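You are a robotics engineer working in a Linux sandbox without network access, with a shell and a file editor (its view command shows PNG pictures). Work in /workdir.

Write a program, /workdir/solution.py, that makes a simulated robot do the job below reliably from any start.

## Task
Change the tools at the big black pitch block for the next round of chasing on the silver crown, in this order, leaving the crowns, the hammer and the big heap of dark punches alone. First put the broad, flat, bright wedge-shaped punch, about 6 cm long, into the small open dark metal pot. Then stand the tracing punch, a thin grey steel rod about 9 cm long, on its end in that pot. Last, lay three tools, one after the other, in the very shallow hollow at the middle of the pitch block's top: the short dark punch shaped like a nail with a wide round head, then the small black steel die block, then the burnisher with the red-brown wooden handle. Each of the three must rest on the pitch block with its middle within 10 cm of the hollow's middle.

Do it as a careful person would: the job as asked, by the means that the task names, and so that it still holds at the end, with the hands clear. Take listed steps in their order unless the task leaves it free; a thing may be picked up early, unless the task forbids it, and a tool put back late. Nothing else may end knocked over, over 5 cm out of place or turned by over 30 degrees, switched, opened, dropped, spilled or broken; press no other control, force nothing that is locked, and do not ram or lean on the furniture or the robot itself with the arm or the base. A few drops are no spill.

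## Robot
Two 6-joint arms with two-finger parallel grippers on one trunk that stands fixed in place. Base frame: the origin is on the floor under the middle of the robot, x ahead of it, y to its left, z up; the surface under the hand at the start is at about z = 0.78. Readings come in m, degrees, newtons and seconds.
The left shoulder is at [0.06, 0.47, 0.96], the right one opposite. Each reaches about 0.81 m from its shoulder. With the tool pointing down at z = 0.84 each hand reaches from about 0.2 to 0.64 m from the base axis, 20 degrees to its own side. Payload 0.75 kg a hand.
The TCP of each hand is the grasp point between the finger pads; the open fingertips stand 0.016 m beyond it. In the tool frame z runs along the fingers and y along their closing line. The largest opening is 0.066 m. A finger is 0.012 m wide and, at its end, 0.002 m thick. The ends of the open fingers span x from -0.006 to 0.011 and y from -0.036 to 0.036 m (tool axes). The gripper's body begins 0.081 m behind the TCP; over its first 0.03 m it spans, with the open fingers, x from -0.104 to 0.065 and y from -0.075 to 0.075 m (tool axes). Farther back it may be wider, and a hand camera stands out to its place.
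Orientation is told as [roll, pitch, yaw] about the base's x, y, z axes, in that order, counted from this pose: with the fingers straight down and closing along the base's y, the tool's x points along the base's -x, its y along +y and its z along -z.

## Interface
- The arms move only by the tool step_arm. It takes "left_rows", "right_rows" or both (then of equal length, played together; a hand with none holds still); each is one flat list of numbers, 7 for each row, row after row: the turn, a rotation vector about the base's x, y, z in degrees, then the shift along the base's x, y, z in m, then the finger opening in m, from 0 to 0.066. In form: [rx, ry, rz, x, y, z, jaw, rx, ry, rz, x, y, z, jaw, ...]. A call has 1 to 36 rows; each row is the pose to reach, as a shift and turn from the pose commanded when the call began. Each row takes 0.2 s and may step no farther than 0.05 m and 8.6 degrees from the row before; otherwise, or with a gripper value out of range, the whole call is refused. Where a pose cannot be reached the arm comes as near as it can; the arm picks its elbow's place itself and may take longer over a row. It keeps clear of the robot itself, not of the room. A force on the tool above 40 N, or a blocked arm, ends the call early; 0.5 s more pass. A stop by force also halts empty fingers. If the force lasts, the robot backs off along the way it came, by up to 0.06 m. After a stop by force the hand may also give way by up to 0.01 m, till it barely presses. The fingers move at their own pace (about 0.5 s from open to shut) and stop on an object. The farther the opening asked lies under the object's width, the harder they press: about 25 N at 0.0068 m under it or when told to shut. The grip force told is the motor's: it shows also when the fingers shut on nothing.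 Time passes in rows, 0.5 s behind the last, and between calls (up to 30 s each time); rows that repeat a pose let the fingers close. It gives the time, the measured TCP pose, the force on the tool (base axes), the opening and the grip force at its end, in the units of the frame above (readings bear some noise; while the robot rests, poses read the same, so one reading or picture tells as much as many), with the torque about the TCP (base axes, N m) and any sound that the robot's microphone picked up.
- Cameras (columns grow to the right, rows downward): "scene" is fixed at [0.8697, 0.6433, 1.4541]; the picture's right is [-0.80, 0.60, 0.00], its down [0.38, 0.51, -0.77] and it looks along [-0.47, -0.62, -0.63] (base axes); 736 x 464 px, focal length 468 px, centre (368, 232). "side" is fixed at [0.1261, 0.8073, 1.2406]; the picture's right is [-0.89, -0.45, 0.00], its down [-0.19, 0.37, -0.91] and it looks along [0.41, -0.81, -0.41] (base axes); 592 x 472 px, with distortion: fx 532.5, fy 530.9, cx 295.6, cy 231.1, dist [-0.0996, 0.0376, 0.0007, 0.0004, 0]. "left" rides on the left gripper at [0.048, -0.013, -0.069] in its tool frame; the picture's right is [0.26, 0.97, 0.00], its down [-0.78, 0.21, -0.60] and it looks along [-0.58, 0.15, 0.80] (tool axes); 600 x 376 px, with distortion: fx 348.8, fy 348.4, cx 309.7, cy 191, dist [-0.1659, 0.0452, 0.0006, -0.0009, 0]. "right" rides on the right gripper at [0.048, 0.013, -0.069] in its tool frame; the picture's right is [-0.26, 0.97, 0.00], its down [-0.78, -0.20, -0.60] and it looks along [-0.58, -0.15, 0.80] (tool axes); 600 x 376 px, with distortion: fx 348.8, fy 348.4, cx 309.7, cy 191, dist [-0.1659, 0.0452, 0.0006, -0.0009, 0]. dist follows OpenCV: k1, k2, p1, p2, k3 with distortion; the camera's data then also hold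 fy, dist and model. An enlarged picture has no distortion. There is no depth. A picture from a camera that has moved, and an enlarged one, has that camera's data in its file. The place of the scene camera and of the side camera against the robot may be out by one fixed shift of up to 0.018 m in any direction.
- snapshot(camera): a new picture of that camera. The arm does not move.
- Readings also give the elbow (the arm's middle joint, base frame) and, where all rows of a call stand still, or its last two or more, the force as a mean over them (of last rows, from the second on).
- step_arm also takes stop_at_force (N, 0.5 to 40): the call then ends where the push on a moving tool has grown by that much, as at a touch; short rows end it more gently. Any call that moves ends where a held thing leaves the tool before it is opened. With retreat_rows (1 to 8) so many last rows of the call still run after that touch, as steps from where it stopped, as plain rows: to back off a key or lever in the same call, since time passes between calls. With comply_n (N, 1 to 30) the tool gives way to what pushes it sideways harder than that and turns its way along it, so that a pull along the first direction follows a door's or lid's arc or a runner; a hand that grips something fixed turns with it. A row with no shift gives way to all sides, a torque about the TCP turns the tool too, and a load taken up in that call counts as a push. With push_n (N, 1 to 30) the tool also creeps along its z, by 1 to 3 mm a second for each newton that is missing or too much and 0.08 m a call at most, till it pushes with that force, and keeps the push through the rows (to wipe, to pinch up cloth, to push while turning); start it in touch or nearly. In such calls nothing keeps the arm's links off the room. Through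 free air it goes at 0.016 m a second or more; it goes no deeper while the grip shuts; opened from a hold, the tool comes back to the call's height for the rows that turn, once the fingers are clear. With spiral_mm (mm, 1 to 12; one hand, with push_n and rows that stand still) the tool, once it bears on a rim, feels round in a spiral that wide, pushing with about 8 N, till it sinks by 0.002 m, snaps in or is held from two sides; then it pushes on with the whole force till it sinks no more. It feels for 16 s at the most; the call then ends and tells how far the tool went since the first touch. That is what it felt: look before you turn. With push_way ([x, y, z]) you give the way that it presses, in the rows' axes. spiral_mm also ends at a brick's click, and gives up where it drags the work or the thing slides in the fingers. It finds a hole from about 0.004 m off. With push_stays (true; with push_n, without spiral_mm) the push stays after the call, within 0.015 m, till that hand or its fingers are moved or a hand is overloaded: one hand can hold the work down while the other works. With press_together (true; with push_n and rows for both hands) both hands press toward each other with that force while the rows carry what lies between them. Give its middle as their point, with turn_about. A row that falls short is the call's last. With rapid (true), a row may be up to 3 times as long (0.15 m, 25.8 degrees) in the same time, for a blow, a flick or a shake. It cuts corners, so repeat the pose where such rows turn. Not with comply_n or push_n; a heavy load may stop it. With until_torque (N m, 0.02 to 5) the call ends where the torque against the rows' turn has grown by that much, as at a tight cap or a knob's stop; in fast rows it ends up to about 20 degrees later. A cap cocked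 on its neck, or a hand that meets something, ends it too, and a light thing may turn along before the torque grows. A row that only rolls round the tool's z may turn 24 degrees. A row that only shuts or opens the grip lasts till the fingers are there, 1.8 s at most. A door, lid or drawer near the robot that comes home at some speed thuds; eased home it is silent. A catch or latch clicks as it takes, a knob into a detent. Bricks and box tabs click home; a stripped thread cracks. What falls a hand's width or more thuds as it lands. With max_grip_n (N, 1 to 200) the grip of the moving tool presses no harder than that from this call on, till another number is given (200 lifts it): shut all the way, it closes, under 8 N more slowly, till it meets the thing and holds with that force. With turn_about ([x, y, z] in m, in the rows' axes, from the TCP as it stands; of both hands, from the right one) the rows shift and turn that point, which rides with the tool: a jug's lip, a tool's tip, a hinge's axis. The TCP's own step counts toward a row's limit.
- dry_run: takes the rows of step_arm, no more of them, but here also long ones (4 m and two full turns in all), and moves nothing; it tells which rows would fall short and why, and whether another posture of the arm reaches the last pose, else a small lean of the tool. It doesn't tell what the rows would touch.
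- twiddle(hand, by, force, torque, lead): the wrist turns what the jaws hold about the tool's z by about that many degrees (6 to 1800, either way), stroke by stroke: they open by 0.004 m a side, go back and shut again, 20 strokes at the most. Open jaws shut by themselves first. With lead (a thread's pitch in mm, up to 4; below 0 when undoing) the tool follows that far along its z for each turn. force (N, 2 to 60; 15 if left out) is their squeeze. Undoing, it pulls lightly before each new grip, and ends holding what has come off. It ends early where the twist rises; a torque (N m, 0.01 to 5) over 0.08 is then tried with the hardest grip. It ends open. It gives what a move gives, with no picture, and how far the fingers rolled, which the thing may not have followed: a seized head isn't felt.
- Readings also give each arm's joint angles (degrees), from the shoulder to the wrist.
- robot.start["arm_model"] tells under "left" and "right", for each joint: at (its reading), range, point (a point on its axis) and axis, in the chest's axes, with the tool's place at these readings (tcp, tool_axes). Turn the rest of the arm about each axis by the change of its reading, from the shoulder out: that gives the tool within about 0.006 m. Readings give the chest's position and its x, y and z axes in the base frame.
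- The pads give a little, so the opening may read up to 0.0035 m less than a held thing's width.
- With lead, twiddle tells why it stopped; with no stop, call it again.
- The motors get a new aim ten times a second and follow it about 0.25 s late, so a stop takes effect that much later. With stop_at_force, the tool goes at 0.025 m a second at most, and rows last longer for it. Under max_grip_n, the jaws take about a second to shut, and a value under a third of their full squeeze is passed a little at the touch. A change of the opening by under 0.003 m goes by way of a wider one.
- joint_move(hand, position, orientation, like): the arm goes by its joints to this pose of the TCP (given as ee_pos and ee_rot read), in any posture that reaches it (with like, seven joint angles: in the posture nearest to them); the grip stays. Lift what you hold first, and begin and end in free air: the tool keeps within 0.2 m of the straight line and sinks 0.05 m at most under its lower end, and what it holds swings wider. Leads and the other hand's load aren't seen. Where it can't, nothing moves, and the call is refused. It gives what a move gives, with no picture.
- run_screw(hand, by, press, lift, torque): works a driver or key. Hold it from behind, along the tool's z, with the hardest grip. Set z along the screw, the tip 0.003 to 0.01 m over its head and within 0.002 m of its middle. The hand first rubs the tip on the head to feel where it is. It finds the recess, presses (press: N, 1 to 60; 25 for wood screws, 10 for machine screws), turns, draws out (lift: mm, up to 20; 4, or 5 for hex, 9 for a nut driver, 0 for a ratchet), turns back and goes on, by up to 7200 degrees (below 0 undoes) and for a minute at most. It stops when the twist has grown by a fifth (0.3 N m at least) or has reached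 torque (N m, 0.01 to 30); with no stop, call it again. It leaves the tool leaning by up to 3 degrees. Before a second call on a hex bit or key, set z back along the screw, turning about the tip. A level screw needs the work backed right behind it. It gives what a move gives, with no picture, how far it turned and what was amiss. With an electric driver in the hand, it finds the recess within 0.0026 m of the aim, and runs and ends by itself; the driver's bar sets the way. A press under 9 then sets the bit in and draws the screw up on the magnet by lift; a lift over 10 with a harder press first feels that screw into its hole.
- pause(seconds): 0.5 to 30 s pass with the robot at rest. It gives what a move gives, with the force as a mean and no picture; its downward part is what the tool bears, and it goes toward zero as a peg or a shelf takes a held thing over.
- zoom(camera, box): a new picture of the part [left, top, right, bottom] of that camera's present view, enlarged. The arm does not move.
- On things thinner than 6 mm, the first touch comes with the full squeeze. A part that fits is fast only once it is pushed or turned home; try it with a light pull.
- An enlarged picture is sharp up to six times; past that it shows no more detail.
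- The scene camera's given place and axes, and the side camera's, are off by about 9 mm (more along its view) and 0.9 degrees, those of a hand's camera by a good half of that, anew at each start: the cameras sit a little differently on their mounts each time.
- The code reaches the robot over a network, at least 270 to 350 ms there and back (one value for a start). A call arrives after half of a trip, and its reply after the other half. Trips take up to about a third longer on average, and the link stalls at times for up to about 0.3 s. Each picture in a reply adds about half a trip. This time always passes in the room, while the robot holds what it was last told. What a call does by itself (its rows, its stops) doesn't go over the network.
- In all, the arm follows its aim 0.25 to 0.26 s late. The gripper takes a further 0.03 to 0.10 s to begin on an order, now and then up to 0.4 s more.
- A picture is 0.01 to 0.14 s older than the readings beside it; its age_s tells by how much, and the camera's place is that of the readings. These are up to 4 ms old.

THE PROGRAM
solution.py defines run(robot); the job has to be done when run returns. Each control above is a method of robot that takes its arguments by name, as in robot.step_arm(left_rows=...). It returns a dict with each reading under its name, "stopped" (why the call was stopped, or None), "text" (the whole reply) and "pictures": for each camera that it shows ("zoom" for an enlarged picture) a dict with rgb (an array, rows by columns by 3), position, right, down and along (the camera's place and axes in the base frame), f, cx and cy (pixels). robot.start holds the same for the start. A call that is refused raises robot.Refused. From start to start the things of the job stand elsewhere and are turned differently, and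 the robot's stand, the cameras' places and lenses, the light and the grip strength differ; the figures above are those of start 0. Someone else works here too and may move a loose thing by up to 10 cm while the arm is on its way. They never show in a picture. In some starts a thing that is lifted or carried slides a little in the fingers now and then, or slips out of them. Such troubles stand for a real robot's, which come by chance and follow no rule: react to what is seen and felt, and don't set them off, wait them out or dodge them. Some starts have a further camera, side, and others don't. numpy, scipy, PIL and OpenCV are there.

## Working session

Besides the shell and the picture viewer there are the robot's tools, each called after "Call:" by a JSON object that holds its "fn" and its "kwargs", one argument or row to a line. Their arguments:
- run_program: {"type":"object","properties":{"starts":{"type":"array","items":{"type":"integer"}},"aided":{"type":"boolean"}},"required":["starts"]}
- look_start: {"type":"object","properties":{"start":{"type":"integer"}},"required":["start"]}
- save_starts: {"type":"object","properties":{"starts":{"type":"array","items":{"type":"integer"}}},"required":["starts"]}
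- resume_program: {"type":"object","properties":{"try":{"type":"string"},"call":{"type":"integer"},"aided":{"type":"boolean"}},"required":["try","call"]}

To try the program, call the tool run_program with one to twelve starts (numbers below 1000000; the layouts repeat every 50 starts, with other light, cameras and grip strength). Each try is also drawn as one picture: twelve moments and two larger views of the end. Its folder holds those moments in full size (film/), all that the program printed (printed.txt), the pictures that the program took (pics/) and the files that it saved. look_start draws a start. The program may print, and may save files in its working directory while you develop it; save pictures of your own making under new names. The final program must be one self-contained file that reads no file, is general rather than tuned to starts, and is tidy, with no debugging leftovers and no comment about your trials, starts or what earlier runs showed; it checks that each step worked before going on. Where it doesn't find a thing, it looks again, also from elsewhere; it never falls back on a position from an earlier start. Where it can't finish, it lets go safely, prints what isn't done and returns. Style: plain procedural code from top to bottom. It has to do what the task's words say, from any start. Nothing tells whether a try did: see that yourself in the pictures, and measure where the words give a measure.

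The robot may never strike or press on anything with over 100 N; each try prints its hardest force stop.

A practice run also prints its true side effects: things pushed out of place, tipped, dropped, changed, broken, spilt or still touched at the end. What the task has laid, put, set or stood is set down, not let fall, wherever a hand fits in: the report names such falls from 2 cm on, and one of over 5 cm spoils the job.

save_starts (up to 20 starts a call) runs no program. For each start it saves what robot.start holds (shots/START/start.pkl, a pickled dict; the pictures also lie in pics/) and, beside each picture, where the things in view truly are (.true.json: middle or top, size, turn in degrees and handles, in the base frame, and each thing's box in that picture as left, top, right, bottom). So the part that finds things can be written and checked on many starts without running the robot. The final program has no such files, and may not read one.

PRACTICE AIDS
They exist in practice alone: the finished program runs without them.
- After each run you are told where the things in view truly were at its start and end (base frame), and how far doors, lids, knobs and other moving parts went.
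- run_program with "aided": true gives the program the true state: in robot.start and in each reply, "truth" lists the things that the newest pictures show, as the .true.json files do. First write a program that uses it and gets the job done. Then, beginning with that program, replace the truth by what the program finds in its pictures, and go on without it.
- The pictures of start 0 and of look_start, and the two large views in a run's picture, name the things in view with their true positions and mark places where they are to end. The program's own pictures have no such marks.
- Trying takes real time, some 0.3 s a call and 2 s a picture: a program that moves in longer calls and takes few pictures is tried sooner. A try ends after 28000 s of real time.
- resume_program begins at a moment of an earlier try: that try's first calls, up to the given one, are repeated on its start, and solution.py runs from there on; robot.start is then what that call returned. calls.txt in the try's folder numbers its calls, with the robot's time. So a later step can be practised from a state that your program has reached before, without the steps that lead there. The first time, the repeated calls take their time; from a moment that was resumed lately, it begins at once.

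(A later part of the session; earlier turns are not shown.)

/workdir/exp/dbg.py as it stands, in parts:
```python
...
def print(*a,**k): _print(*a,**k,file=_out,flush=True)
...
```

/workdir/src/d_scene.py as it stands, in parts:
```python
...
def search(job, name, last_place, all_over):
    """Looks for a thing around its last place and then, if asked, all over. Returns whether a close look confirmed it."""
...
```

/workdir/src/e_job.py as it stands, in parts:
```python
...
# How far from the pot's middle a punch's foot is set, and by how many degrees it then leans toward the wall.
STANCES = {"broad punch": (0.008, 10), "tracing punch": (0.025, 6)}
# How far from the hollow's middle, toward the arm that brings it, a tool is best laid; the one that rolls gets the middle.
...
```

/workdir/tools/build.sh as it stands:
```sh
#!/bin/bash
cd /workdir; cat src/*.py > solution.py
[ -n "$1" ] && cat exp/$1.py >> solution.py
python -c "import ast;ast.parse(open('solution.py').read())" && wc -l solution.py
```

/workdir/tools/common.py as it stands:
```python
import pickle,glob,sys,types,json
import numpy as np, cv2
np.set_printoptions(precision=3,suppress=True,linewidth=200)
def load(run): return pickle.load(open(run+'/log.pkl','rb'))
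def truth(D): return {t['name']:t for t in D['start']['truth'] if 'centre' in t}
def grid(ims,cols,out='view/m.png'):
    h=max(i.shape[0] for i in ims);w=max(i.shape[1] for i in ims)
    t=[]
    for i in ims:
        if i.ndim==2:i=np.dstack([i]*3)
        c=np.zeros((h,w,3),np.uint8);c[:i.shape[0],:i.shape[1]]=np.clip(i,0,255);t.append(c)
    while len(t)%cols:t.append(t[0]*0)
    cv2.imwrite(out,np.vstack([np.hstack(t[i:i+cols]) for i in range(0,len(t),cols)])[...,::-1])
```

```bash
cd /workdir && sed -i 's/"tracing punch": (0.025, 6)/"tracing punch": (0.023, 6)/' src/e_job.py && tools/build.sh dbg && cat > tools/sum.py <<'E'
import sys,re;sys.path.insert(0,'tools')
from common import *
# one line a run: final state and whatever was out of the ordinary
for run in sys.argv[1:]:
    L=open(run+'/trace.txt').read();D=load(run)
    hol=np.array([t['top'] for t in D['start']['truth'] if t['name']=='pitch block hollow'][0])*1000
    F=re.search(r'FINAL (.*)',L)[1].split(' ; ');out=[]
    for i,f in enumerate(F):
        m=re.search(r'\[(.*?)\] y(-?\d+) t(-?\d+)',f);p=np.array(m[1].split(),float)
        if i==0: pot=p
        elif i<3: out.append('%s r%.0f z%.0f t%s'%(f[:4],np.linalg.norm((p-pot)[:2]),p[2],m[3]))
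        else: out.append('%s d%.0f z%.0f t%s'%(f[:4],np.linalg.norm((p-hol)[:2]),p[2],m[3]))
    odd=[l.strip()[:150] for l in L.split('\n') if re.search(r'-> (False|None) .|STOP|SOUND|MOVED|slipped|Not done|Error|cannot|False|search',l) and not re.search('let_go|survey',l)]
    print(run[5:],' | '.join(out),re.search(r'END clock (\d+)',L)[1]+'s')
    for o in odd[:8]: print('      ',o)
E
python tools/sum.py runs/020_*
```

```text
1219 solution.py
020_start100 broa r18 z813 t69 | trac r23 z823 t102 | nail d13 z848 t8 | die  d66 z850 t5 | burn d60 z862 t8 400s
```

Call:
{"fn": "run_program", "kwargs": {
  "starts": [101,102,103,104,105,106,107,108,109,110],
  "aided": true
}}

```text
start 101: the program ran to its end; ended at 417 s after 213 calls; force stops 0; side effects: none; picture: runs/021_start101/film.png
truly, at the start (base frame, m): broad punch middle [0.48, 0.08, 0.854], turned -90.0 degrees; punch pot middle [0.633, 0.37, 0.807], turned -151.0 degrees; tracing punch middle [0.44, -0.04, 0.854], turned -90.0 degrees; punch pot top [0.633, 0.37, 0.784], turned -151.0 degrees; doming punch middle [0.451, 0.31, 0.785], turned -28.0 degrees; pitch block hollow top [0.555, 0.022, 0.842], turned 90.0 degrees; steel die block middle [0.395, 0.421, 0.788], turned 27.0 degrees; burnisher middle [0.487, -0.424, 0.788], turned 177.0 degrees; pitch block middle [0.518, 0.023, 0.819], turned 90.0 degrees
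truly, at the end (base frame, m): broad punch middle [0.641, 0.361, 0.812], turned 133.0 degrees; punch pot middle [0.633, 0.371, 0.807], turned -151.0 degrees; tracing punch middle [0.62, 0.388, 0.822], turned -51.0 degrees; punch pot top [0.633, 0.371, 0.784], turned -151.0 degrees; doming punch middle [0.545, 0.01, 0.847], turned -46.0 degrees; pitch block hollow top [0.555, 0.022, 0.842], turned 90.0 degrees; steel die block middle [0.564, 0.091, 0.85], turned 60.0 degrees; burnisher middle [0.541, -0.04, 0.863], turned 15.0 degrees; scale tare button middle [0.594, 0.535, 0.799], slid to -0.0 (shut 0.0, open 0.002)
truly, parts that move: scale tare button slides from 0 (shut) to 2 (open) mm: -0 at the start, -0 to -0 on the way, -0 at the end; far left upper drawer slides from 0 (shut) to 340 (open) mm: 0 at the start, 0 to 0 on the way, 0 at the end; middle left upper drawer slides from 0 (shut) to 340 (open) mm: 0 at the start, 0 to 0 on the way, 0 at the end

start 102: the program ran to its end; ended at 299 s after 150 calls; force stops 0; side effects: none; picture: runs/021_start102/film.png
truly, at the start (base frame, m): broad punch middle [0.48, 0.03, 0.854], turned -90.0 degrees; punch pot middle [0.752, 0.311, 0.807], turned 152.0 degrees; tracing punch middle [0.44, -0.09, 0.854], turned -90.0 degrees; punch pot top [0.752, 0.311, 0.784], turned 152.0 degrees; doming punch middle [0.428, 0.357, 0.785], turned -106.0 degrees; pitch block hollow top [0.555, -0.028, 0.842], turned 90.0 degrees; steel die block middle [0.353, 0.272, 0.788], turned 26.0 degrees; burnisher middle [0.488, -0.557, 0.788], turned -123.0 degrees; silver offcut middle [0.544, 0.005, 0.843], turned 90.0 degrees; pitch block middle [0.518, -0.027, 0.819], turned 90.0 degrees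; far left upper drawer middle [0.477, 0.345, 0.637], slid to 0.0 (shut 0.0, open 0.34); scale tare button middle [0.594, 0.485, 0.799], slid to -0.0 (shut 0.0, open 0.002)
truly, at the end (base frame, m): broad punch middle [0.769, 0.309, 0.814], turned 178.0 degrees; punch pot middle [0.749, 0.31, 0.807], turned 152.0 degrees; tracing punch middle [0.737, 0.308, 0.817], turned 9.0 degrees; punch pot top [0.749, 0.31, 0.784], turned 152.0 degrees; doming punch middle [0.53, -0.034, 0.847], turned -55.0 degrees; pitch block hollow top [0.555, -0.028, 0.842], turned 90.0 degrees; steel die block middle [0.353, 0.272, 0.788], turned 26.0 degrees; burnisher middle [0.488, -0.557, 0.788], turned -123.0 degrees; scale tare button middle [0.594, 0.485, 0.799], slid to -0.0 (shut 0.0, open 0.002); far left upper drawer middle [0.477, 0.345, 0.637], slid to 0.0 (shut 0.0, open 0.34); scale middle [0.68, 0.54, 0.789], turned -90.0 degrees
truly, parts that move: far left upper drawer slides from 0 (shut) to 340 (open) mm: 0 at the start, 0 to 0 on the way, 0 at the end; scale tare button slides from 0 (shut) to 2 (open) mm: -0 at the start, -0 to -0 on the way, -0 at the end; middle left upper drawer slides from 0 (shut) to 340 (open) mm: 0 at the start, 0 to 0 on the way, 0 at the end; middle left lower drawer slides from 0 (shut) to 340 (open) mm: 0 at the start, 0 to 0 on the way, 0 at the end; far left lower drawer slides from 0 (shut) to 340 (open) mm: 0 at the start, 0 to 0 on the way, 0 at the end

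start 103: the program ran to its end; ended at 431 s after 212 calls; force stops 0; side effects: none; picture: runs/021_start103/film.png
truly, at the start (base frame, m): broad punch middle [0.48, 0.03, 0.854], turned -90.0 degrees; punch pot middle [0.684, 0.313, 0.807], turned -24.0 degrees; tracing punch middle [0.44, -0.09, 0.854], turned -90.0 degrees; punch pot top [0.684, 0.313, 0.784], turned -24.0 degrees; doming punch middle [0.54, 0.295, 0.785], turned 1.0 degrees; pitch block hollow top [0.555, -0.028, 0.842], turned 90.0 degrees; steel die block middle [0.393, 0.368, 0.788], turned 154.0 degrees; burnisher middle [0.668, -0.369, 0.788], turned -19.0 degrees; pitch block middle [0.518, -0.027, 0.819], turned 90.0 degrees; silver offcut middle [0.544, 0.005, 0.843], turned 90.0 degrees
truly, at the end (base frame, m): broad punch middle [0.692, 0.299, 0.814], turned 119.0 degrees; punch pot middle [0.683, 0.316, 0.807], turned -24.0 degrees; tracing punch middle [0.672, 0.335, 0.823], turned -59.0 degrees; punch pot top [0.683, 0.316, 0.784], turned -24.0 degrees; doming punch middle [0.534, -0.043, 0.847], turned -44.0 degrees; pitch block hollow top [0.555, -0.028, 0.842], turned 90.0 degrees; steel die block middle [0.569, 0.04, 0.85], turned -135.0 degrees; burnisher middle [0.56, -0.086, 0.862], turned 45.0 degrees; scale tare button middle [0.594, 0.485, 0.799], slid to -0.0 (shut 0.0, open 0.002); scale middle [0.68, 0.54, 0.789], turned -90.0 degrees
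truly, parts that move: scale tare button slides from 0 (shut) to 2 (open) mm: -0 at the start, -0 to -0 on the way, -0 at the end; far left upper drawer slides from 0 (shut) to 340 (open) mm: 0 at the start, 0 to 0 on the way, 0 at the end; middle left upper drawer slides from 0 (shut) to 340 (open) mm: 0 at the start, 0 to 0 on the way, 0 at the end

start 104: the program ran to its end; ended at 417 s after 215 calls; force stops 0; side effects: none; picture: runs/021_start104/film.png
truly, at the start (base frame, m): broad punch middle [0.48, 0.03, 0.854], turned -90.0 degrees; punch pot middle [0.701, 0.291, 0.807], turned 27.0 degrees; tracing punch middle [0.44, -0.09, 0.854], turned -90.0 degrees; punch pot top [0.701, 0.291, 0.784], turned 27.0 degrees; doming punch middle [0.506, 0.283, 0.785], turned -100.0 degrees; pitch block hollow top [0.555, -0.028, 0.842], turned 90.0 degrees; steel die block middle [0.364, 0.267, 0.788], turned 19.0 degrees; burnisher middle [0.498, -0.54, 0.788], turned -143.0 degrees; pitch block middle [0.518, -0.027, 0.819], turned 90.0 degrees; silver offcut middle [0.544, 0.005, 0.843], turned 90.0 degrees; scale tare button middle [0.594, 0.485, 0.799], slid to -0.0 (shut 0.0, open 0.002)
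truly, at the end (base frame, m): broad punch middle [0.714, 0.282, 0.814], turned 135.0 degrees; punch pot middle [0.7, 0.294, 0.807], turned 26.0 degrees; tracing punch middle [0.687, 0.315, 0.824], turned -29.0 degrees; punch pot top [0.7, 0.294, 0.784], turned 26.0 degrees; doming punch middle [0.53, -0.026, 0.847], turned -54.0 degrees; pitch block hollow top [0.555, -0.028, 0.842], turned 90.0 degrees; steel die block middle [0.563, 0.04, 0.85], turned 45.0 degrees; burnisher middle [0.549, -0.076, 0.862], turned 46.0 degrees; scale tare button middle [0.594, 0.485, 0.799], slid to -0.0 (shut 0.0, open 0.002); scale middle [0.68, 0.54, 0.789], turned -90.0 degrees
truly, parts that move: scale tare button slides from 0 (shut) to 2 (open) mm: -0 at the start, -0 to -0 on the way, -0 at the end; middle left upper drawer slides from 0 (shut) to 340 (open) mm: 0 at the start, 0 to 0 on the way, 0 at the end

start 105: the program ran to its end; ended at 397 s after 209 calls; force stops 0; side effects: none; picture: runs/021_start105/film.png
truly, at the start (base frame, m): broad punch middle [0.43, 0.08, 0.854], turned -90.0 degrees; punch pot middle [0.565, 0.444, 0.807], turned -139.0 degrees; tracing punch middle [0.39, -0.04, 0.854], turned -90.0 degrees; punch pot top [0.565, 0.444, 0.784], turned -139.0 degrees; doming punch middle [0.495, 0.351, 0.785], turned 133.0 degrees; pitch block hollow top [0.505, 0.022, 0.842], turned 90.0 degrees; steel die block middle [0.306, 0.397, 0.788], turned -12.0 degrees; burnisher middle [0.474, -0.504, 0.788], turned -149.0 degrees; pitch block middle [0.468, 0.023, 0.819], turned 90.0 degrees
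truly, at the end (base frame, m): broad punch middle [0.569, 0.433, 0.812], turned 107.0 degrees; punch pot middle [0.565, 0.447, 0.807], turned -138.0 degrees; tracing punch middle [0.561, 0.472, 0.824], turned -69.0 degrees; punch pot top [0.565, 0.447, 0.784], turned -138.0 degrees; doming punch middle [0.505, 0.01, 0.848], turned 165.0 degrees; pitch block hollow top [0.505, 0.022, 0.842], turned 90.0 degrees; steel die block middle [0.516, 0.091, 0.85], turned 120.0 degrees; burnisher middle [0.499, -0.044, 0.863], turned 16.0 degrees; scale tare button middle [0.544, 0.535, 0.799], slid to -0.0 (shut 0.0, open 0.002); scale middle [0.63, 0.59, 0.789], turned -90.0 degrees
truly, parts that move: scale tare button slides from 0 (shut) to 2 (open) mm: -0 at the start, -0 to -0 on the way, -0 at the end

start 106: the program ran to its end; ended at 417 s after 217 calls; force stops 0; side effects: none; picture: runs/021_start106/film.png
truly, at the start (base frame, m): broad punch middle [0.48, 0.03, 0.854], turned -90.0 degrees; punch pot middle [0.665, 0.351, 0.807], turned -88.0 degrees; tracing punch middle [0.44, -0.09, 0.854], turned -90.0 degrees; punch pot top [0.665, 0.351, 0.784], turned -88.0 degrees; doming punch middle [0.477, 0.324, 0.785], turned 153.0 degrees; pitch block hollow top [0.555, -0.028, 0.842], turned 90.0 degrees; steel die block middle [0.35, 0.272, 0.788], turned -120.0 degrees; burnisher middle [0.695, -0.467, 0.788], turned -68.0 degrees; pitch block middle [0.518, -0.027, 0.819], turned 90.0 degrees; silver offcut middle [0.544, 0.005, 0.843], turned 90.0 degrees; scale tare button middle [0.594, 0.485, 0.799], slid to -0.0 (shut 0.0, open 0.002)
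truly, at the end (base frame, m): broad punch middle [0.67, 0.344, 0.812], turned 122.0 degrees; punch pot middle [0.663, 0.355, 0.807], turned -87.0 degrees; tracing punch middle [0.653, 0.378, 0.824], turned -46.0 degrees; punch pot top [0.663, 0.355, 0.784], turned -87.0 degrees; doming punch middle [0.529, -0.032, 0.847], turned 129.0 degrees; pitch block hollow top [0.555, -0.028, 0.842], turned 90.0 degrees; steel die block middle [0.567, 0.035, 0.85], turned -46.0 degrees; burnisher middle [0.551, -0.08, 0.862], turned 17.0 degrees; scale middle [0.68, 0.54, 0.789], turned -90.0 degrees
truly, parts that move: scale tare button slides from 0 (shut) to 2 (open) mm: -0 at the start, -0 to -0 on the way, -0 at the end; far left upper drawer slides from 0 (shut) to 340 (open) mm: 0 at the start, 0 to 0 on the way, 0 at the end

start 107: the program ran to its end; ended at 417 s after 219 calls; force stops 0; side effects: none; picture: runs/021_start107/film.png
truly, at the start (base frame, m): broad punch middle [0.48, 0.13, 0.854], turned -90.0 degrees; punch pot middle [0.76, 0.397, 0.807], turned 105.0 degrees; tracing punch middle [0.44, 0.01, 0.854], turned -90.0 degrees; punch pot top [0.76, 0.397, 0.784], turned 105.0 degrees; doming punch middle [0.532, 0.448, 0.785], turned 94.0 degrees; pitch block hollow top [0.555, 0.072, 0.842], turned 90.0 degrees; steel die block middle [0.397, 0.409, 0.788], turned 1.0 degrees; burnisher middle [0.508, -0.485, 0.788], turned -66.0 degrees; pitch block middle [0.518, 0.073, 0.819], turned 90.0 degrees; middle left upper drawer middle [0.477, -0.125, 0.637], slid to 0.0 (shut 0.0, open 0.34)
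truly, at the end (base frame, m): broad punch middle [0.777, 0.392, 0.814], turned 160.0 degrees; punch pot middle [0.758, 0.398, 0.807], turned 106.0 degrees; tracing punch middle [0.738, 0.412, 0.824], turned -29.0 degrees; punch pot top [0.758, 0.398, 0.784], turned 106.0 degrees; doming punch middle [0.558, 0.059, 0.848], turned 150.0 degrees; pitch block hollow top [0.555, 0.072, 0.842], turned 90.0 degrees; steel die block middle [0.569, 0.138, 0.85], turned 60.0 degrees; burnisher middle [0.565, 0.01, 0.861], turned 31.0 degrees; scale tare button middle [0.594, 0.585, 0.799], slid to -0.0 (shut 0.0, open 0.002); silver offcut middle [0.544, 0.105, 0.843], turned 90.0 degrees
truly, parts that move: middle left upper drawer slides from 0 (shut) to 340 (open) mm: 0 at the start, 0 to 0 on the way, 0 at the end; scale tare button slides from 0 (shut) to 2 (open) mm: -0 at the start, -0 to -0 on the way, -0 at the end; far left upper drawer slides from 0 (shut) to 340 (open) mm: 0 at the start, 0 to 0 on the way, 0 at the end

start 108: the program ran to its end; ended at 413 s after 218 calls; force stops 0; side effects: none; picture: runs/021_start108/film.png
truly, at the start (base frame, m): broad punch middle [0.48, 0.08, 0.854], turned -90.0 degrees; punch pot middle [0.534, 0.354, 0.807], turned -63.0 degrees; tracing punch middle [0.44, -0.04, 0.854], turned -90.0 degrees; punch pot top [0.534, 0.354, 0.784], turned -63.0 degrees; doming punch middle [0.457, 0.31, 0.785], turned -42.0 degrees; pitch block hollow top [0.555, 0.022, 0.842], turned 90.0 degrees; steel die block middle [0.422, 0.351, 0.788], turned -87.0 degrees; burnisher middle [0.529, -0.338, 0.788], turned 59.0 degrees; pitch block middle [0.518, 0.023, 0.819], turned 90.0 degrees; silver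 offcut middle [0.544, 0.055, 0.843], turned 90.0 degrees; middle left upper drawer middle [0.477, -0.175, 0.637], slid to 0.0 (shut 0.0, open 0.34)
truly, at the end (base frame, m): broad punch middle [0.537, 0.343, 0.812], turned 100.0 degrees; punch pot middle [0.533, 0.357, 0.807], turned -63.0 degrees; tracing punch middle [0.532, 0.382, 0.824], turned -68.0 degrees; punch pot top [0.533, 0.357, 0.784], turned -63.0 degrees; doming punch middle [0.548, 0.01, 0.847], turned -31.0 degrees; pitch block hollow top [0.555, 0.022, 0.842], turned 90.0 degrees; steel die block middle [0.567, 0.091, 0.85], turned -46.0 degrees; burnisher middle [0.549, -0.042, 0.863], turned 30.0 degrees; scale tare button middle [0.594, 0.535, 0.799], slid to -0.0 (shut 0.0, open 0.002); far left upper drawer middle [0.477, 0.395, 0.637], slid to 0.0 (shut 0.0, open 0.34)
truly, parts that move: middle left upper drawer slides from 0 (shut) to 340 (open) mm: 0 at the start, 0 to 0 on the way, 0 at the end; scale tare button slides from 0 (shut) to 2 (open) mm: -0 at the start, -0 to -0 on the way, -0 at the end; far left upper drawer slides from 0 (shut) to 340 (open) mm: 0 at the start, 0 to 0 on the way, 0 at the end; far left lower drawer slides from 0 (shut) to 340 (open) mm: 0 at the start, 0 to 0 on the way, 0 at the end; middle left lower drawer slides from 0 (shut) to 340 (open) mm: 0 at the start, 0 to 0 on the way, 0 at the end; middle right upper drawer slides from 0 (shut) to 340 (open) mm: 0 at the start, 0 to 0 on the way, 0 at the end

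start 109: the program ran to its end; ended at 427 s after 225 calls; force stops 0; side effects: none; picture: runs/021_start109/film.png
truly, at the start (base frame, m): broad punch middle [0.53, 0.03, 0.854], turned -90.0 degrees; punch pot middle [0.737, 0.381, 0.807], turned 176.0 degrees; tracing punch middle [0.49, -0.09, 0.854], turned -90.0 degrees; punch pot top [0.737, 0.381, 0.784], turned 176.0 degrees; doming punch middle [0.567, 0.324, 0.785], turned 107.0 degrees; pitch block hollow top [0.605, -0.028, 0.842], turned 90.0 degrees; steel die block middle [0.434, 0.338, 0.788], turned -99.0 degrees; burnisher middle [0.538, -0.394, 0.788], turned -171.0 degrees; pitch block middle [0.568, -0.027, 0.819], turned 90.0 degrees; silver offcut middle [0.594, 0.005, 0.843], turned 90.0 degrees; middle left upper drawer middle [0.527, -0.225, 0.637], slid to 0.0 (shut 0.0, open 0.34)
truly, at the end (base frame, m): broad punch middle [0.75, 0.386, 0.813], turned -161.0 degrees; punch pot middle [0.735, 0.381, 0.807], turned 176.0 degrees; tracing punch middle [0.713, 0.373, 0.823], turned 40.0 degrees; punch pot top [0.735, 0.381, 0.784], turned 176.0 degrees; doming punch middle [0.58, -0.031, 0.847], turned 135.0 degrees; pitch block hollow top [0.605, -0.028, 0.842], turned 90.0 degrees; steel die block middle [0.579, 0.036, 0.851], turned -61.0 degrees; burnisher middle [0.574, -0.088, 0.871], turned 17.0 degrees; scale tare button middle [0.644, 0.485, 0.799], slid to -0.0 (shut 0.0, open 0.002)
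truly, parts that move: middle left upper drawer slides from 0 (shut) to 340 (open) mm: 0 at the start, 0 to 0 on the way, 0 at the end; scale tare button slides from 0 (shut) to 2 (open) mm: -0 at the start, -0 to -0 on the way, -0 at the end; far left upper drawer slides from 0 (shut) to 340 (open) mm: 0 at the start, 0 to 0 on the way, 0 at the end; middle left lower drawer slides from 0 (shut) to 340 (open) mm: 0 at the start, 0 to 0 on the way, 0 at the end; far left lower drawer slides from 0 (shut) to 340 (open) mm: 0 at the start, 0 to 0 on the way, 0 at the end; middle right upper drawer slides from 0 (shut) to 340 (open) mm: 0 at the start, 0 to 0 on the way, 0 at the end

start 110: the program ran to its end; ended at 406 s after 215 calls; force stops 0; side effects: none; picture: runs/021_start110/film.png
truly, at the start (base frame, m): broad punch middle [0.48, 0.08, 0.854], turned -90.0 degrees; punch pot middle [0.712, 0.345, 0.807], turned -26.0 degrees; tracing punch middle [0.44, -0.04, 0.854], turned -90.0 degrees; punch pot top [0.712, 0.345, 0.784], turned -26.0 degrees; doming punch middle [0.442, 0.368, 0.785], turned 89.0 degrees; pitch block hollow top [0.555, 0.022, 0.842], turned 90.0 degrees; steel die block middle [0.394, 0.322, 0.788], turned 109.0 degrees; burnisher middle [0.638, -0.397, 0.788], turned -105.0 degrees; pitch block middle [0.518, 0.023, 0.819], turned 90.0 degrees; silver offcut middle [0.544, 0.055, 0.843], turned 90.0 degrees
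truly, at the end (base frame, m): broad punch middle [0.726, 0.334, 0.814], turned 141.0 degrees; punch pot middle [0.712, 0.345, 0.807], turned -26.0 degrees; tracing punch middle [0.697, 0.363, 0.823], turned -38.0 degrees; punch pot top [0.712, 0.345, 0.784], turned -26.0 degrees; doming punch middle [0.548, 0.008, 0.847], turned 134.0 degrees; pitch block hollow top [0.555, 0.022, 0.842], turned 90.0 degrees; steel die block middle [0.566, 0.089, 0.85], turned 150.0 degrees; burnisher middle [0.572, -0.039, 0.861], turned -150.0 degrees; scale tare button middle [0.594, 0.535, 0.799], slid to -0.0 (shut 0.0, open 0.002)
truly, parts that move: scale tare button slides from 0 (shut) to 2 (open) mm: -0 at the start, -0 to -0 on the way, -0 at the end; far left upper drawer slides from 0 (shut) to 340 (open) mm: 0 at the start, 0 to 0 on the way, 0 at the end; middle left upper drawer slides from 0 (shut) to 340 (open) mm: 0 at the start, 0 to 0 on the way, 0 at the end
```

```bash
cd /workdir && ls && wc -l src/*.py && cat tools/build.sh && python tools/sum.py runs/021_*
```

```text
R.pkl
exp
obs.pkl
pics
runs
shots
solution.py
src
src_ctx2
src_ctx3
start0
tools
view
  193 src/a_motion.py
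  318 src/b_vision.py
  144 src/c_plan.py
  186 src/d_scene.py
  289 src/e_job.py
 1130 total
#!/bin/bash
cd /workdir; cat src/*.py > solution.py
[ -n "$1" ] && cat exp/$1.py >> solution.py
python -c "import ast;ast.parse(open('solution.py').read())" && wc -l solution.py
021_start101 broa r13 z812 t63 | trac r21 z822 t109 | nail d16 z847 t12 | die  d70 z850 t3 | burn d64 z863 t8 417s
       #115 t  245  lies_still -> False nail punch [454.6 308.5 785.  -28. ] sc 0.85 0.84 0.82 | true [451. 310. 785.] y-28 t12 #115 (cpu 0.1)
       #115 t  245 grasp -> False nail punch w 65.6 (cpu 0.1)
       #119 t  254  lies_still -> False nail punch [453.9 308.5 785.  -27.8] sc 0.84 0.82 0.83 | true [451. 310. 785.] y-28 t12 #119 (cpu 0.2)
021_start102 broa r20 z814 t75 | trac r12 z817 t125 | nail d26 z847 t46 | die  d362 z788 t0 | burn d533 z788 t3 299s
       True False
       #146 t  284 plan_pick -> None ERR AttributeError("'NoneType' object has no attribute 'arm'") (cpu 0.0)
       #149 t  294 plan_pick -> None ERR AttributeError("'NoneType' object has no attribute 'arm'") (cpu 0.0)
       Not done: die block, burnisher
021_start103 broa r19 z814 t71 | trac r22 z823 t106 | nail d26 z847 t12 | die  d69 z850 t5 | burn d58 z862 t8 430s
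021_start104 broa r18 z814 t72 | trac r25 z824 t97 | nail d25 z847 t90 | die  d68 z850 t3 | burn d48 z862 t8 416s
021_start105 broa r15 z812 t63 | trac r25 z824 t96 | nail d12 z848 t15 | die  d70 z850 t4 | burn d66 z863 t8 396s
021_start106 broa r13 z812 t63 | trac r25 z824 t96 | nail d26 z847 t12 | die  d64 z850 t4 | burn d52 z862 t8 417s
021_start107 broa r20 z814 t75 | trac r24 z824 t97 | nail d13 z848 t15 | die  d67 z850 t5 | burn d63 z861 t8 417s
021_start108 broa r15 z812 t63 | trac r25 z824 t96 | nail d14 z847 t11 | die  d70 z850 t4 | burn d64 z863 t8 412s
       #117 t  242  lies_still -> False nail punch [456.6 311.  785.2 -41.1] sc 0.81 0.80 0.83 | true [457. 310. 785.] y-42 t12 #117 (cpu 0.3)
       #117 t  242 grasp -> False nail punch w 66.0 (cpu 0.3)
021_start109 broa r16 z813 t67 | trac r23 z823 t101 | nail d25 z847 t12 | die  d69 z851 t10 | burn d68 z871 t8 427s
021_start110 broa r18 z814 t70 | trac r23 z823 t102 | nail d16 z847 t13 | die  d68 z850 t4 | burn d63 z861 t1 406s
```

```bash
cd /workdir && cat src/e_job.py
```

```text
# ---------------------------------------------------------------- choosing grips and places

# Where along a tool it is gripped, how wide the jaws come for it, and how wide they part to let it go.
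GRIPS = {"broad punch": (-0.020, 0.034, 0.026), "tracing punch": (-0.028, 0.026, 0.028), "nail punch": (0.001, 0.028, 0.023),
         "die block": (0.0, 0.04, 0.032), "burnisher": (-0.02, 0.036, 0.027)}
# How far from the pot's middle a punch's foot is set, and by how many degrees it then leans toward the wall.
STANCES = {"broad punch": (0.008, 10), "tracing punch": (0.023, 6)}
# How far from the hollow's middle, toward the arm that brings it, a tool is best laid; the one that rolls gets the middle.
BERTHS = {"nail punch": 0.0, "die block": 0.05, "burnisher": 0.04}


def leans(thing):
    return len(thing.pose) > 4


def grip_pose(thing, axes, jaw):
    """The TCP that has the fingertips on the ground on both sides of a lying thing's grip."""
    grip = placed(np.array([GRIPS[thing.name][0], 0, 0]), thing.pose)
    tip_z = thing.pose[2] + SHAPES[thing.name][..., 2].min() - carried(np.zeros(3), axes, fingertip_corners(jaw) - FINGERTIP)[..., 2].min(-1)
    depth = 0.005 if leans(thing) else ((tip_z - grip[2]) / axes[..., 2, 2])[..., None]
    return grip + axes[..., 2] * depth - axes @ FINGERTIP


def hover_pose(pos, axes):
    return pos + 0.016 * UP - 0.075 * axes[..., 2] + 0.02 * axes[..., 0], axes


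def hold_of(thing, pos, axes):
    """A thing's pose in the tool frame, once the closing fingers have centred and squared it."""
    lying = axes.T @ turn("zy", *thing.pose[3:])
    side = np.abs(lying[1, :2]).argmax()
    squared = Rotation.align_vectors([[0, np.sign(lying[1, side]), 0]], [lying[:, side]])[0].as_matrix() @ lying
    grip = np.array([GRIPS[thing.name][0], 0, 0])
    return SimpleNamespace(name=thing.name, axes=squared, pos=(placed(grip, thing.pose) - pos) @ axes * (1, 0, 1) - squared @ grip)


def plan_pick(job, name, plan_put):
    """The arm and the tool axes for picking a thing up so that it can be put down well, or None."""
    thing, jaw = job.things[name], GRIPS[name][1]
    quarter, skew, side, tilt, roll = combinations(range(0, 360, 90 if name == "die block" else 180), [-20, 0, 20] if name == "nail punch" else [0],
                                                   [-20, -10, 0, 10, 20], range(0, 52, 6), [0, 180])
    axes = turn("zxyz", thing.pose[3] + quarter + skew, side, -tilt, roll) @ TOOL_DOWN
    pos = grip_pose(thing, axes, jaw)
    points = obstacles(job, thing.pose[:3], name)
    plans = []
    for arm in job.arms:
        costs = (skew / 15) ** 2 + (side / 8) ** 2 + (tilt / 60) ** 2 + 0.2 * (quarter % 180 > 0) + reach_cost(arm, (pos, axes), hover_pose(pos, axes))
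        some = cheapest(costs, 250)
        costs = costs[some] + hand_cost(job, pos[some], axes[some], jaw, points)
        for i in cheapest(costs, 60):
            if plans and costs[i] > min(plan.cost for plan in plans):
                break
            put = plan_put(job, arm, hold_of(thing, pos[some[i]], axes[some[i]]))
            if put:
                plans.append(SimpleNamespace(cost=costs[i] + put.cost, arm=arm, axes=axes[some[i]]))
    return min(plans, key=lambda plan: plan.cost, default=None)


def pot_view_pose(job, arm, axes):
    return facing(arm, job.things["pot"].pose[:3], 0.23, axes, True), axes


def plan_standing(job, arm, held):
    """The pose that stands a held punch on its tip in the pot, leaning toward a free part of the wall, or None."""
    pot, (foot, lean) = job.things["pot"].pose[:3], STANCES[held.name]
    way, spin = combinations(range(0, 360, 10), [-20, 0, 20, 160, 180, 200])
    standing = turn("zyx", way, 90 + lean, spin)
    tip = SHAPES[held.name][-1].mean(0)
    axes = standing @ (held.axes @ turn("y", np.degrees(np.arctan2(-tip[2], tip[0])))).T
    feet = pot - POT_DEPTH * UP + foot * turn("z", way)[:, :, 0]
    pos = feet - axes @ (held.pos + held.axes @ tip)
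    costs = (reach_cost(arm, (pos, axes), (pos + 0.065 * UP, axes), pot_view_pose(job, arm, axes))
             + 2 * np.sin(np.radians(spin)) ** 2 + np.where((axes[:, 2, 0] > 0) & (axes[:, 2, 2] < -0.4), 0, 3))
    for other in job.potted.values():
        costs += 8 * shortfall(np.abs((way - other.way + 180) % 360 - 180), 180, 80)
    some = cheapest(costs, 60)
    costs = costs[some] + hand_cost(job, pos[some], axes[some], GRIPS[held.name][2], obstacles(job, pot, held.name))
    return next((SimpleNamespace(cost=costs[i], pos=pos[some[i]], axes=axes[some[i]], way=way[some[i]]) for i in cheapest(costs, 1)), None)


def plan_laying(job, arm, held):
    """The pose that lays a held tool on a free spot of the hollow, or None."""
    across, along, yaw, pitch = combinations(np.arange(-0.03, 0.031, 0.01), np.arange(-0.06, 0.071, 0.01), range(0, 360, 15),
                                             [0] if held.name == "burnisher" else [-14, 0, 14])
    axes = turn("z", yaw) @ held.axes.T @ turn("y", pitch)
    spots = placed(np.c_[across, along, np.full(len(yaw), HOLLOW)], job.block)
    own, jaw = held_points(held), GRIPS[held.name][2]
    pos = spots - axes @ held.pos
    pos[:, 2] = HOLLOW - (axes[:, 2] @ np.r_[own, fingertip_corners(0.015)].T).min(1)
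    wanted = job.block[:2] + (0, arm.side * BERTHS[held.name])
    costs = (length(spots[:, :2] - wanted) / 0.05) ** 2 + (across / 0.05) ** 2 + (pitch / 16) ** 2 + reach_cost(arm, (pos, axes), (pos + 0.04 * UP, axes))
    points = obstacles(job, spots[0], held.name)
    points = points[inside_block(job.block, points) > 0.03]
    some = cheapest(costs, 500)
    gaps = cKDTree(np.r_[points[:, :2], [[9, 9]]]).query(carried(pos[some], axes[some], own[::3])[..., :2])[0].min(1)
    costs = costs[some] + 4 * shortfall(gaps, 0.028, 0.005)
    some, costs = some[cheapest(costs, 60)], costs[cheapest(costs, 60)]
    costs = costs + hand_cost(job, pos[some], axes[some], jaw, points)
    return next((SimpleNamespace(cost=costs[i], pos=pos[some[i]], axes=axes[some[i]]) for i in cheapest(costs, 1)), None)


# ---------------------------------------------------------------- picking up and putting down

def forget(job, name, place):
    job.things.pop(name, None)
    job.lost_at[name] = np.array(place)


def still_holds(job, arm):
    """Whether the load is still between the fingers; notes where it was lost if it is not."""
    if arm.held and arm.width < 0.0015:
        print("The %s slipped out of the fingers." % arm.held.name)
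        forget(job, arm.held.name, arm.pos + arm.axes @ arm.held.pos)
        arm.held = None
    return arm.held is not None


def is_found(job, name):
    return name in job.things or search(job, name, job.lost_at.get(name, job.block), True)


def pick_up(job, name, plan_put):
    """Finds a tool and lifts it. Returns the arm that holds it, or None."""
    for attempt in range(8):
        if not is_found(job, name):
            return None
        plan, place = plan_pick(job, name, plan_put), job.things[name].pose[:3]
        arm = plan.arm if plan else arm_for(job, place)
        if not see(job, look_at(job, arm, place, CLOSE_LOOK[name]), name):
            forget(job, name, place)
            continue
        plan = plan_pick(job, name, plan_put)
        if plan is None:
            return None
        if plan.arm is arm and grasp(job, arm, name, plan.axes, attempt % 2 == 0):
            return arm
    return None


def lies_still(job, view, name):
    """Whether a thing shows where it was; only a steep view is fit to refine its pose."""
    place = job.things[name].pose[:3]
    for match in seek(job, view, name, place, 0.025):
        steep = view.pos[2] - place[2] > 0.7 * length(view.pos - place)
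        if off_sight(view, match.pose, place) < (0.007 if steep else 0.012):
            if steep:
                note(job, name, match, np.inf)
                calibrate(job)
            return True
    return False


def grasp(job, arm, name, axes, wary):
    """Hovers, makes sure if wary that the thing still lies there, and grips it with the fingertips on the ground."""
    jaw = GRIPS[name][1]
    if not travel(job, arm, *hover_pose(grip_pose(job.things[name], axes, jaw), axes), JAW_OPEN):
        return False
    if not lies_still(job, take_view(arm), name) and wary:
        return False
    thing = job.things[name]
    pos = grip_pose(thing, axes, jaw)
    if go_straight(arm, pos + 0.032 * UP, axes, jaw) and feel_down(arm, pos, axes, 0.012, 0.018):
        held = hold_of(thing, arm.pos, arm.axes)
        set_jaw(arm, 0.0)
        if arm.width > 0.0025:
            arm.held, job.taken_from = held, (pos, axes)
            forget(job, name, thing.pose)
            go_straight(arm, arm.pos + 0.04 * UP, axes, step=0.012)
            if still_holds(job, arm):
                return True
    set_jaw(arm, jaw)
    go_straight(arm, *hover_pose(pos, axes))
    return False


def carry(job, arm, pos, axes, straight=False):
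    """Moves a held thing to a pose. Returns whether it got there."""
    for _ in range(3):
        arrived = go_straight(arm, pos, axes, step=0.015) if straight else travel(job, arm, pos, axes)
        if not still_holds(job, arm):
            return False
        if arrived:
            return True
    return False


def let_go(arm):
    set_jaw(arm, max(GRIPS[arm.held.name][2], arm.width + 0.008))
    arm.held = None
    go_straight(arm, arm.pos + 0.012 * UP - 0.05 * arm.axes[:, 2], arm.axes, step=0.012)


def set_down(job, arm, pos, axes, anyway=False):
    """Lays the held tool down at a pose by touch, or if need be anyway. Returns whether it was let go there."""
    held = arm.held
    touched = carry(job, arm, pos + 0.05 * UP, axes) and feel_down(arm, pos, axes, 0.024, 0.02)
    if not (still_holds(job, arm) and (touched or anyway)):
        return False
    way = arm.axes @ held.axes[:, 0]
    job.things[held.name] = SimpleNamespace(name=held.name, sightings=[],
                                            pose=np.r_[arm.pos + arm.axes @ held.pos, np.degrees(np.arctan2(way[1], way[0]))])
    let_go(arm)
    return True


# ---------------------------------------------------------------- the job

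def bring_to_pot(job, arm):
    """Carries the held punch near the pot and sights the pot from there. Returns the plan for standing it, or None."""
    for _ in range(5):
        planned, plan = job.things["pot"].pose[:3], plan_standing(job, arm, arm.held)
        if plan is None or not carry(job, arm, *pot_view_pose(job, arm, plan.axes)):
            return None
        if see(job, take_view(arm), "pot"):
            shift = job.things["pot"].pose[:3] - planned
            if length(shift) < 0.012:
                plan.pos = plan.pos + shift
                return plan
        elif not (search(job, "pot", planned, True) and still_holds(job, arm)):
            return None
    return None


def put_in_pot(job, arm):
    """Stands the held punch in the pot. Returns whether it is there afterwards."""
    held, plan = arm.held, bring_to_pot(job, arm)
    if plan is None:
        return False
    entry = plan.pos + 0.068 * UP - 0.01 * turn("z", plan.way)[:, 0]
    touched = carry(job, arm, entry, plan.axes, True) and feel_down(arm, plan.pos, plan.axes, 0.015, 0.018)
    if not (still_holds(job, arm) and touched):
        go_straight(arm, entry, plan.axes)
        return False
    points = carried(arm.pos, arm.axes, held_points(held))
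    job.potted[held.name] = SimpleNamespace(way=plan.way, points=points - job.things["pot"].pose[:3])
    let_go(arm)
    go_straight(arm, *pot_view_pose(job, arm, plan.axes), JAW_OPEN)
    view = take_view(arm)
    print(see(job, view, "pot"), head_shows(job, view, points[:4].mean(0)))
    view = look_at(job, arm, job.things["pot"].pose[:3], 0.18)
    print(see(job, view, "pot"), head_shows(job, view, points[:4].mean(0)))
    return True


def rests_in_hollow(job, view, name):
    """Looks for a tool that was set down in the hollow. Returns False if it is found to lie outside it."""
    if not (see(job, view, name) or search(job, name, job.things[name].pose, False)):
        print("The %s was set down in the hollow, but cannot be made out there." % name)
    return length(job.things[name].pose[:2] - job.block[:2]) < 0.093


def lay_in_hollow(job, arm):
    """Lays the held tool in the hollow. Returns whether it rests there afterwards."""
    name, plan = arm.held.name, plan_laying(job, arm, arm.held)
    if plan is None or not set_down(job, arm, plan.pos, plan.axes):
        return False
    return rests_in_hollow(job, look_at(job, arm, job.things[name].pose[:3], CLOSE_LOOK[name]), name)


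STEPS = {"broad punch": (plan_standing, put_in_pot), "tracing punch": (plan_standing, put_in_pot),
         "nail punch": (plan_laying, lay_in_hollow), "die block": (plan_laying, lay_in_hollow), "burnisher": (plan_laying, lay_in_hollow)}


def do_step(job, name):
    """Brings one tool to its place, anew where that went wrong. Returns whether it is there; the hands end empty."""
    plan_put, put = STEPS[name]
    for _ in range(5):
        arm = pick_up(job, name, plan_put) if put is lay_in_hollow or is_found(job, "pot") else None
        if arm is None:
            return False
        if put(job, arm) or (arm.held and put(job, arm)):
            return True
        if arm.held:
            set_down(job, arm, *job.taken_from, anyway=True)
    return False


def run(robot):
    job = SimpleNamespace(arms=[make_arm(robot, "left"), make_arm(robot, "right")], block=None, things={}, records=[], potted={},
                          lost_at={}, taken_from=None, specks=np.zeros((0, 3)))
    survey(job)
    to_do = list(STEPS)
    while to_do and do_step(job, to_do[0]):
        to_do.pop(0)
    for arm in job.arms:
        park(job, arm)
    print("Not done: " + ", ".join(to_do) if to_do else "All tools are changed.")
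```

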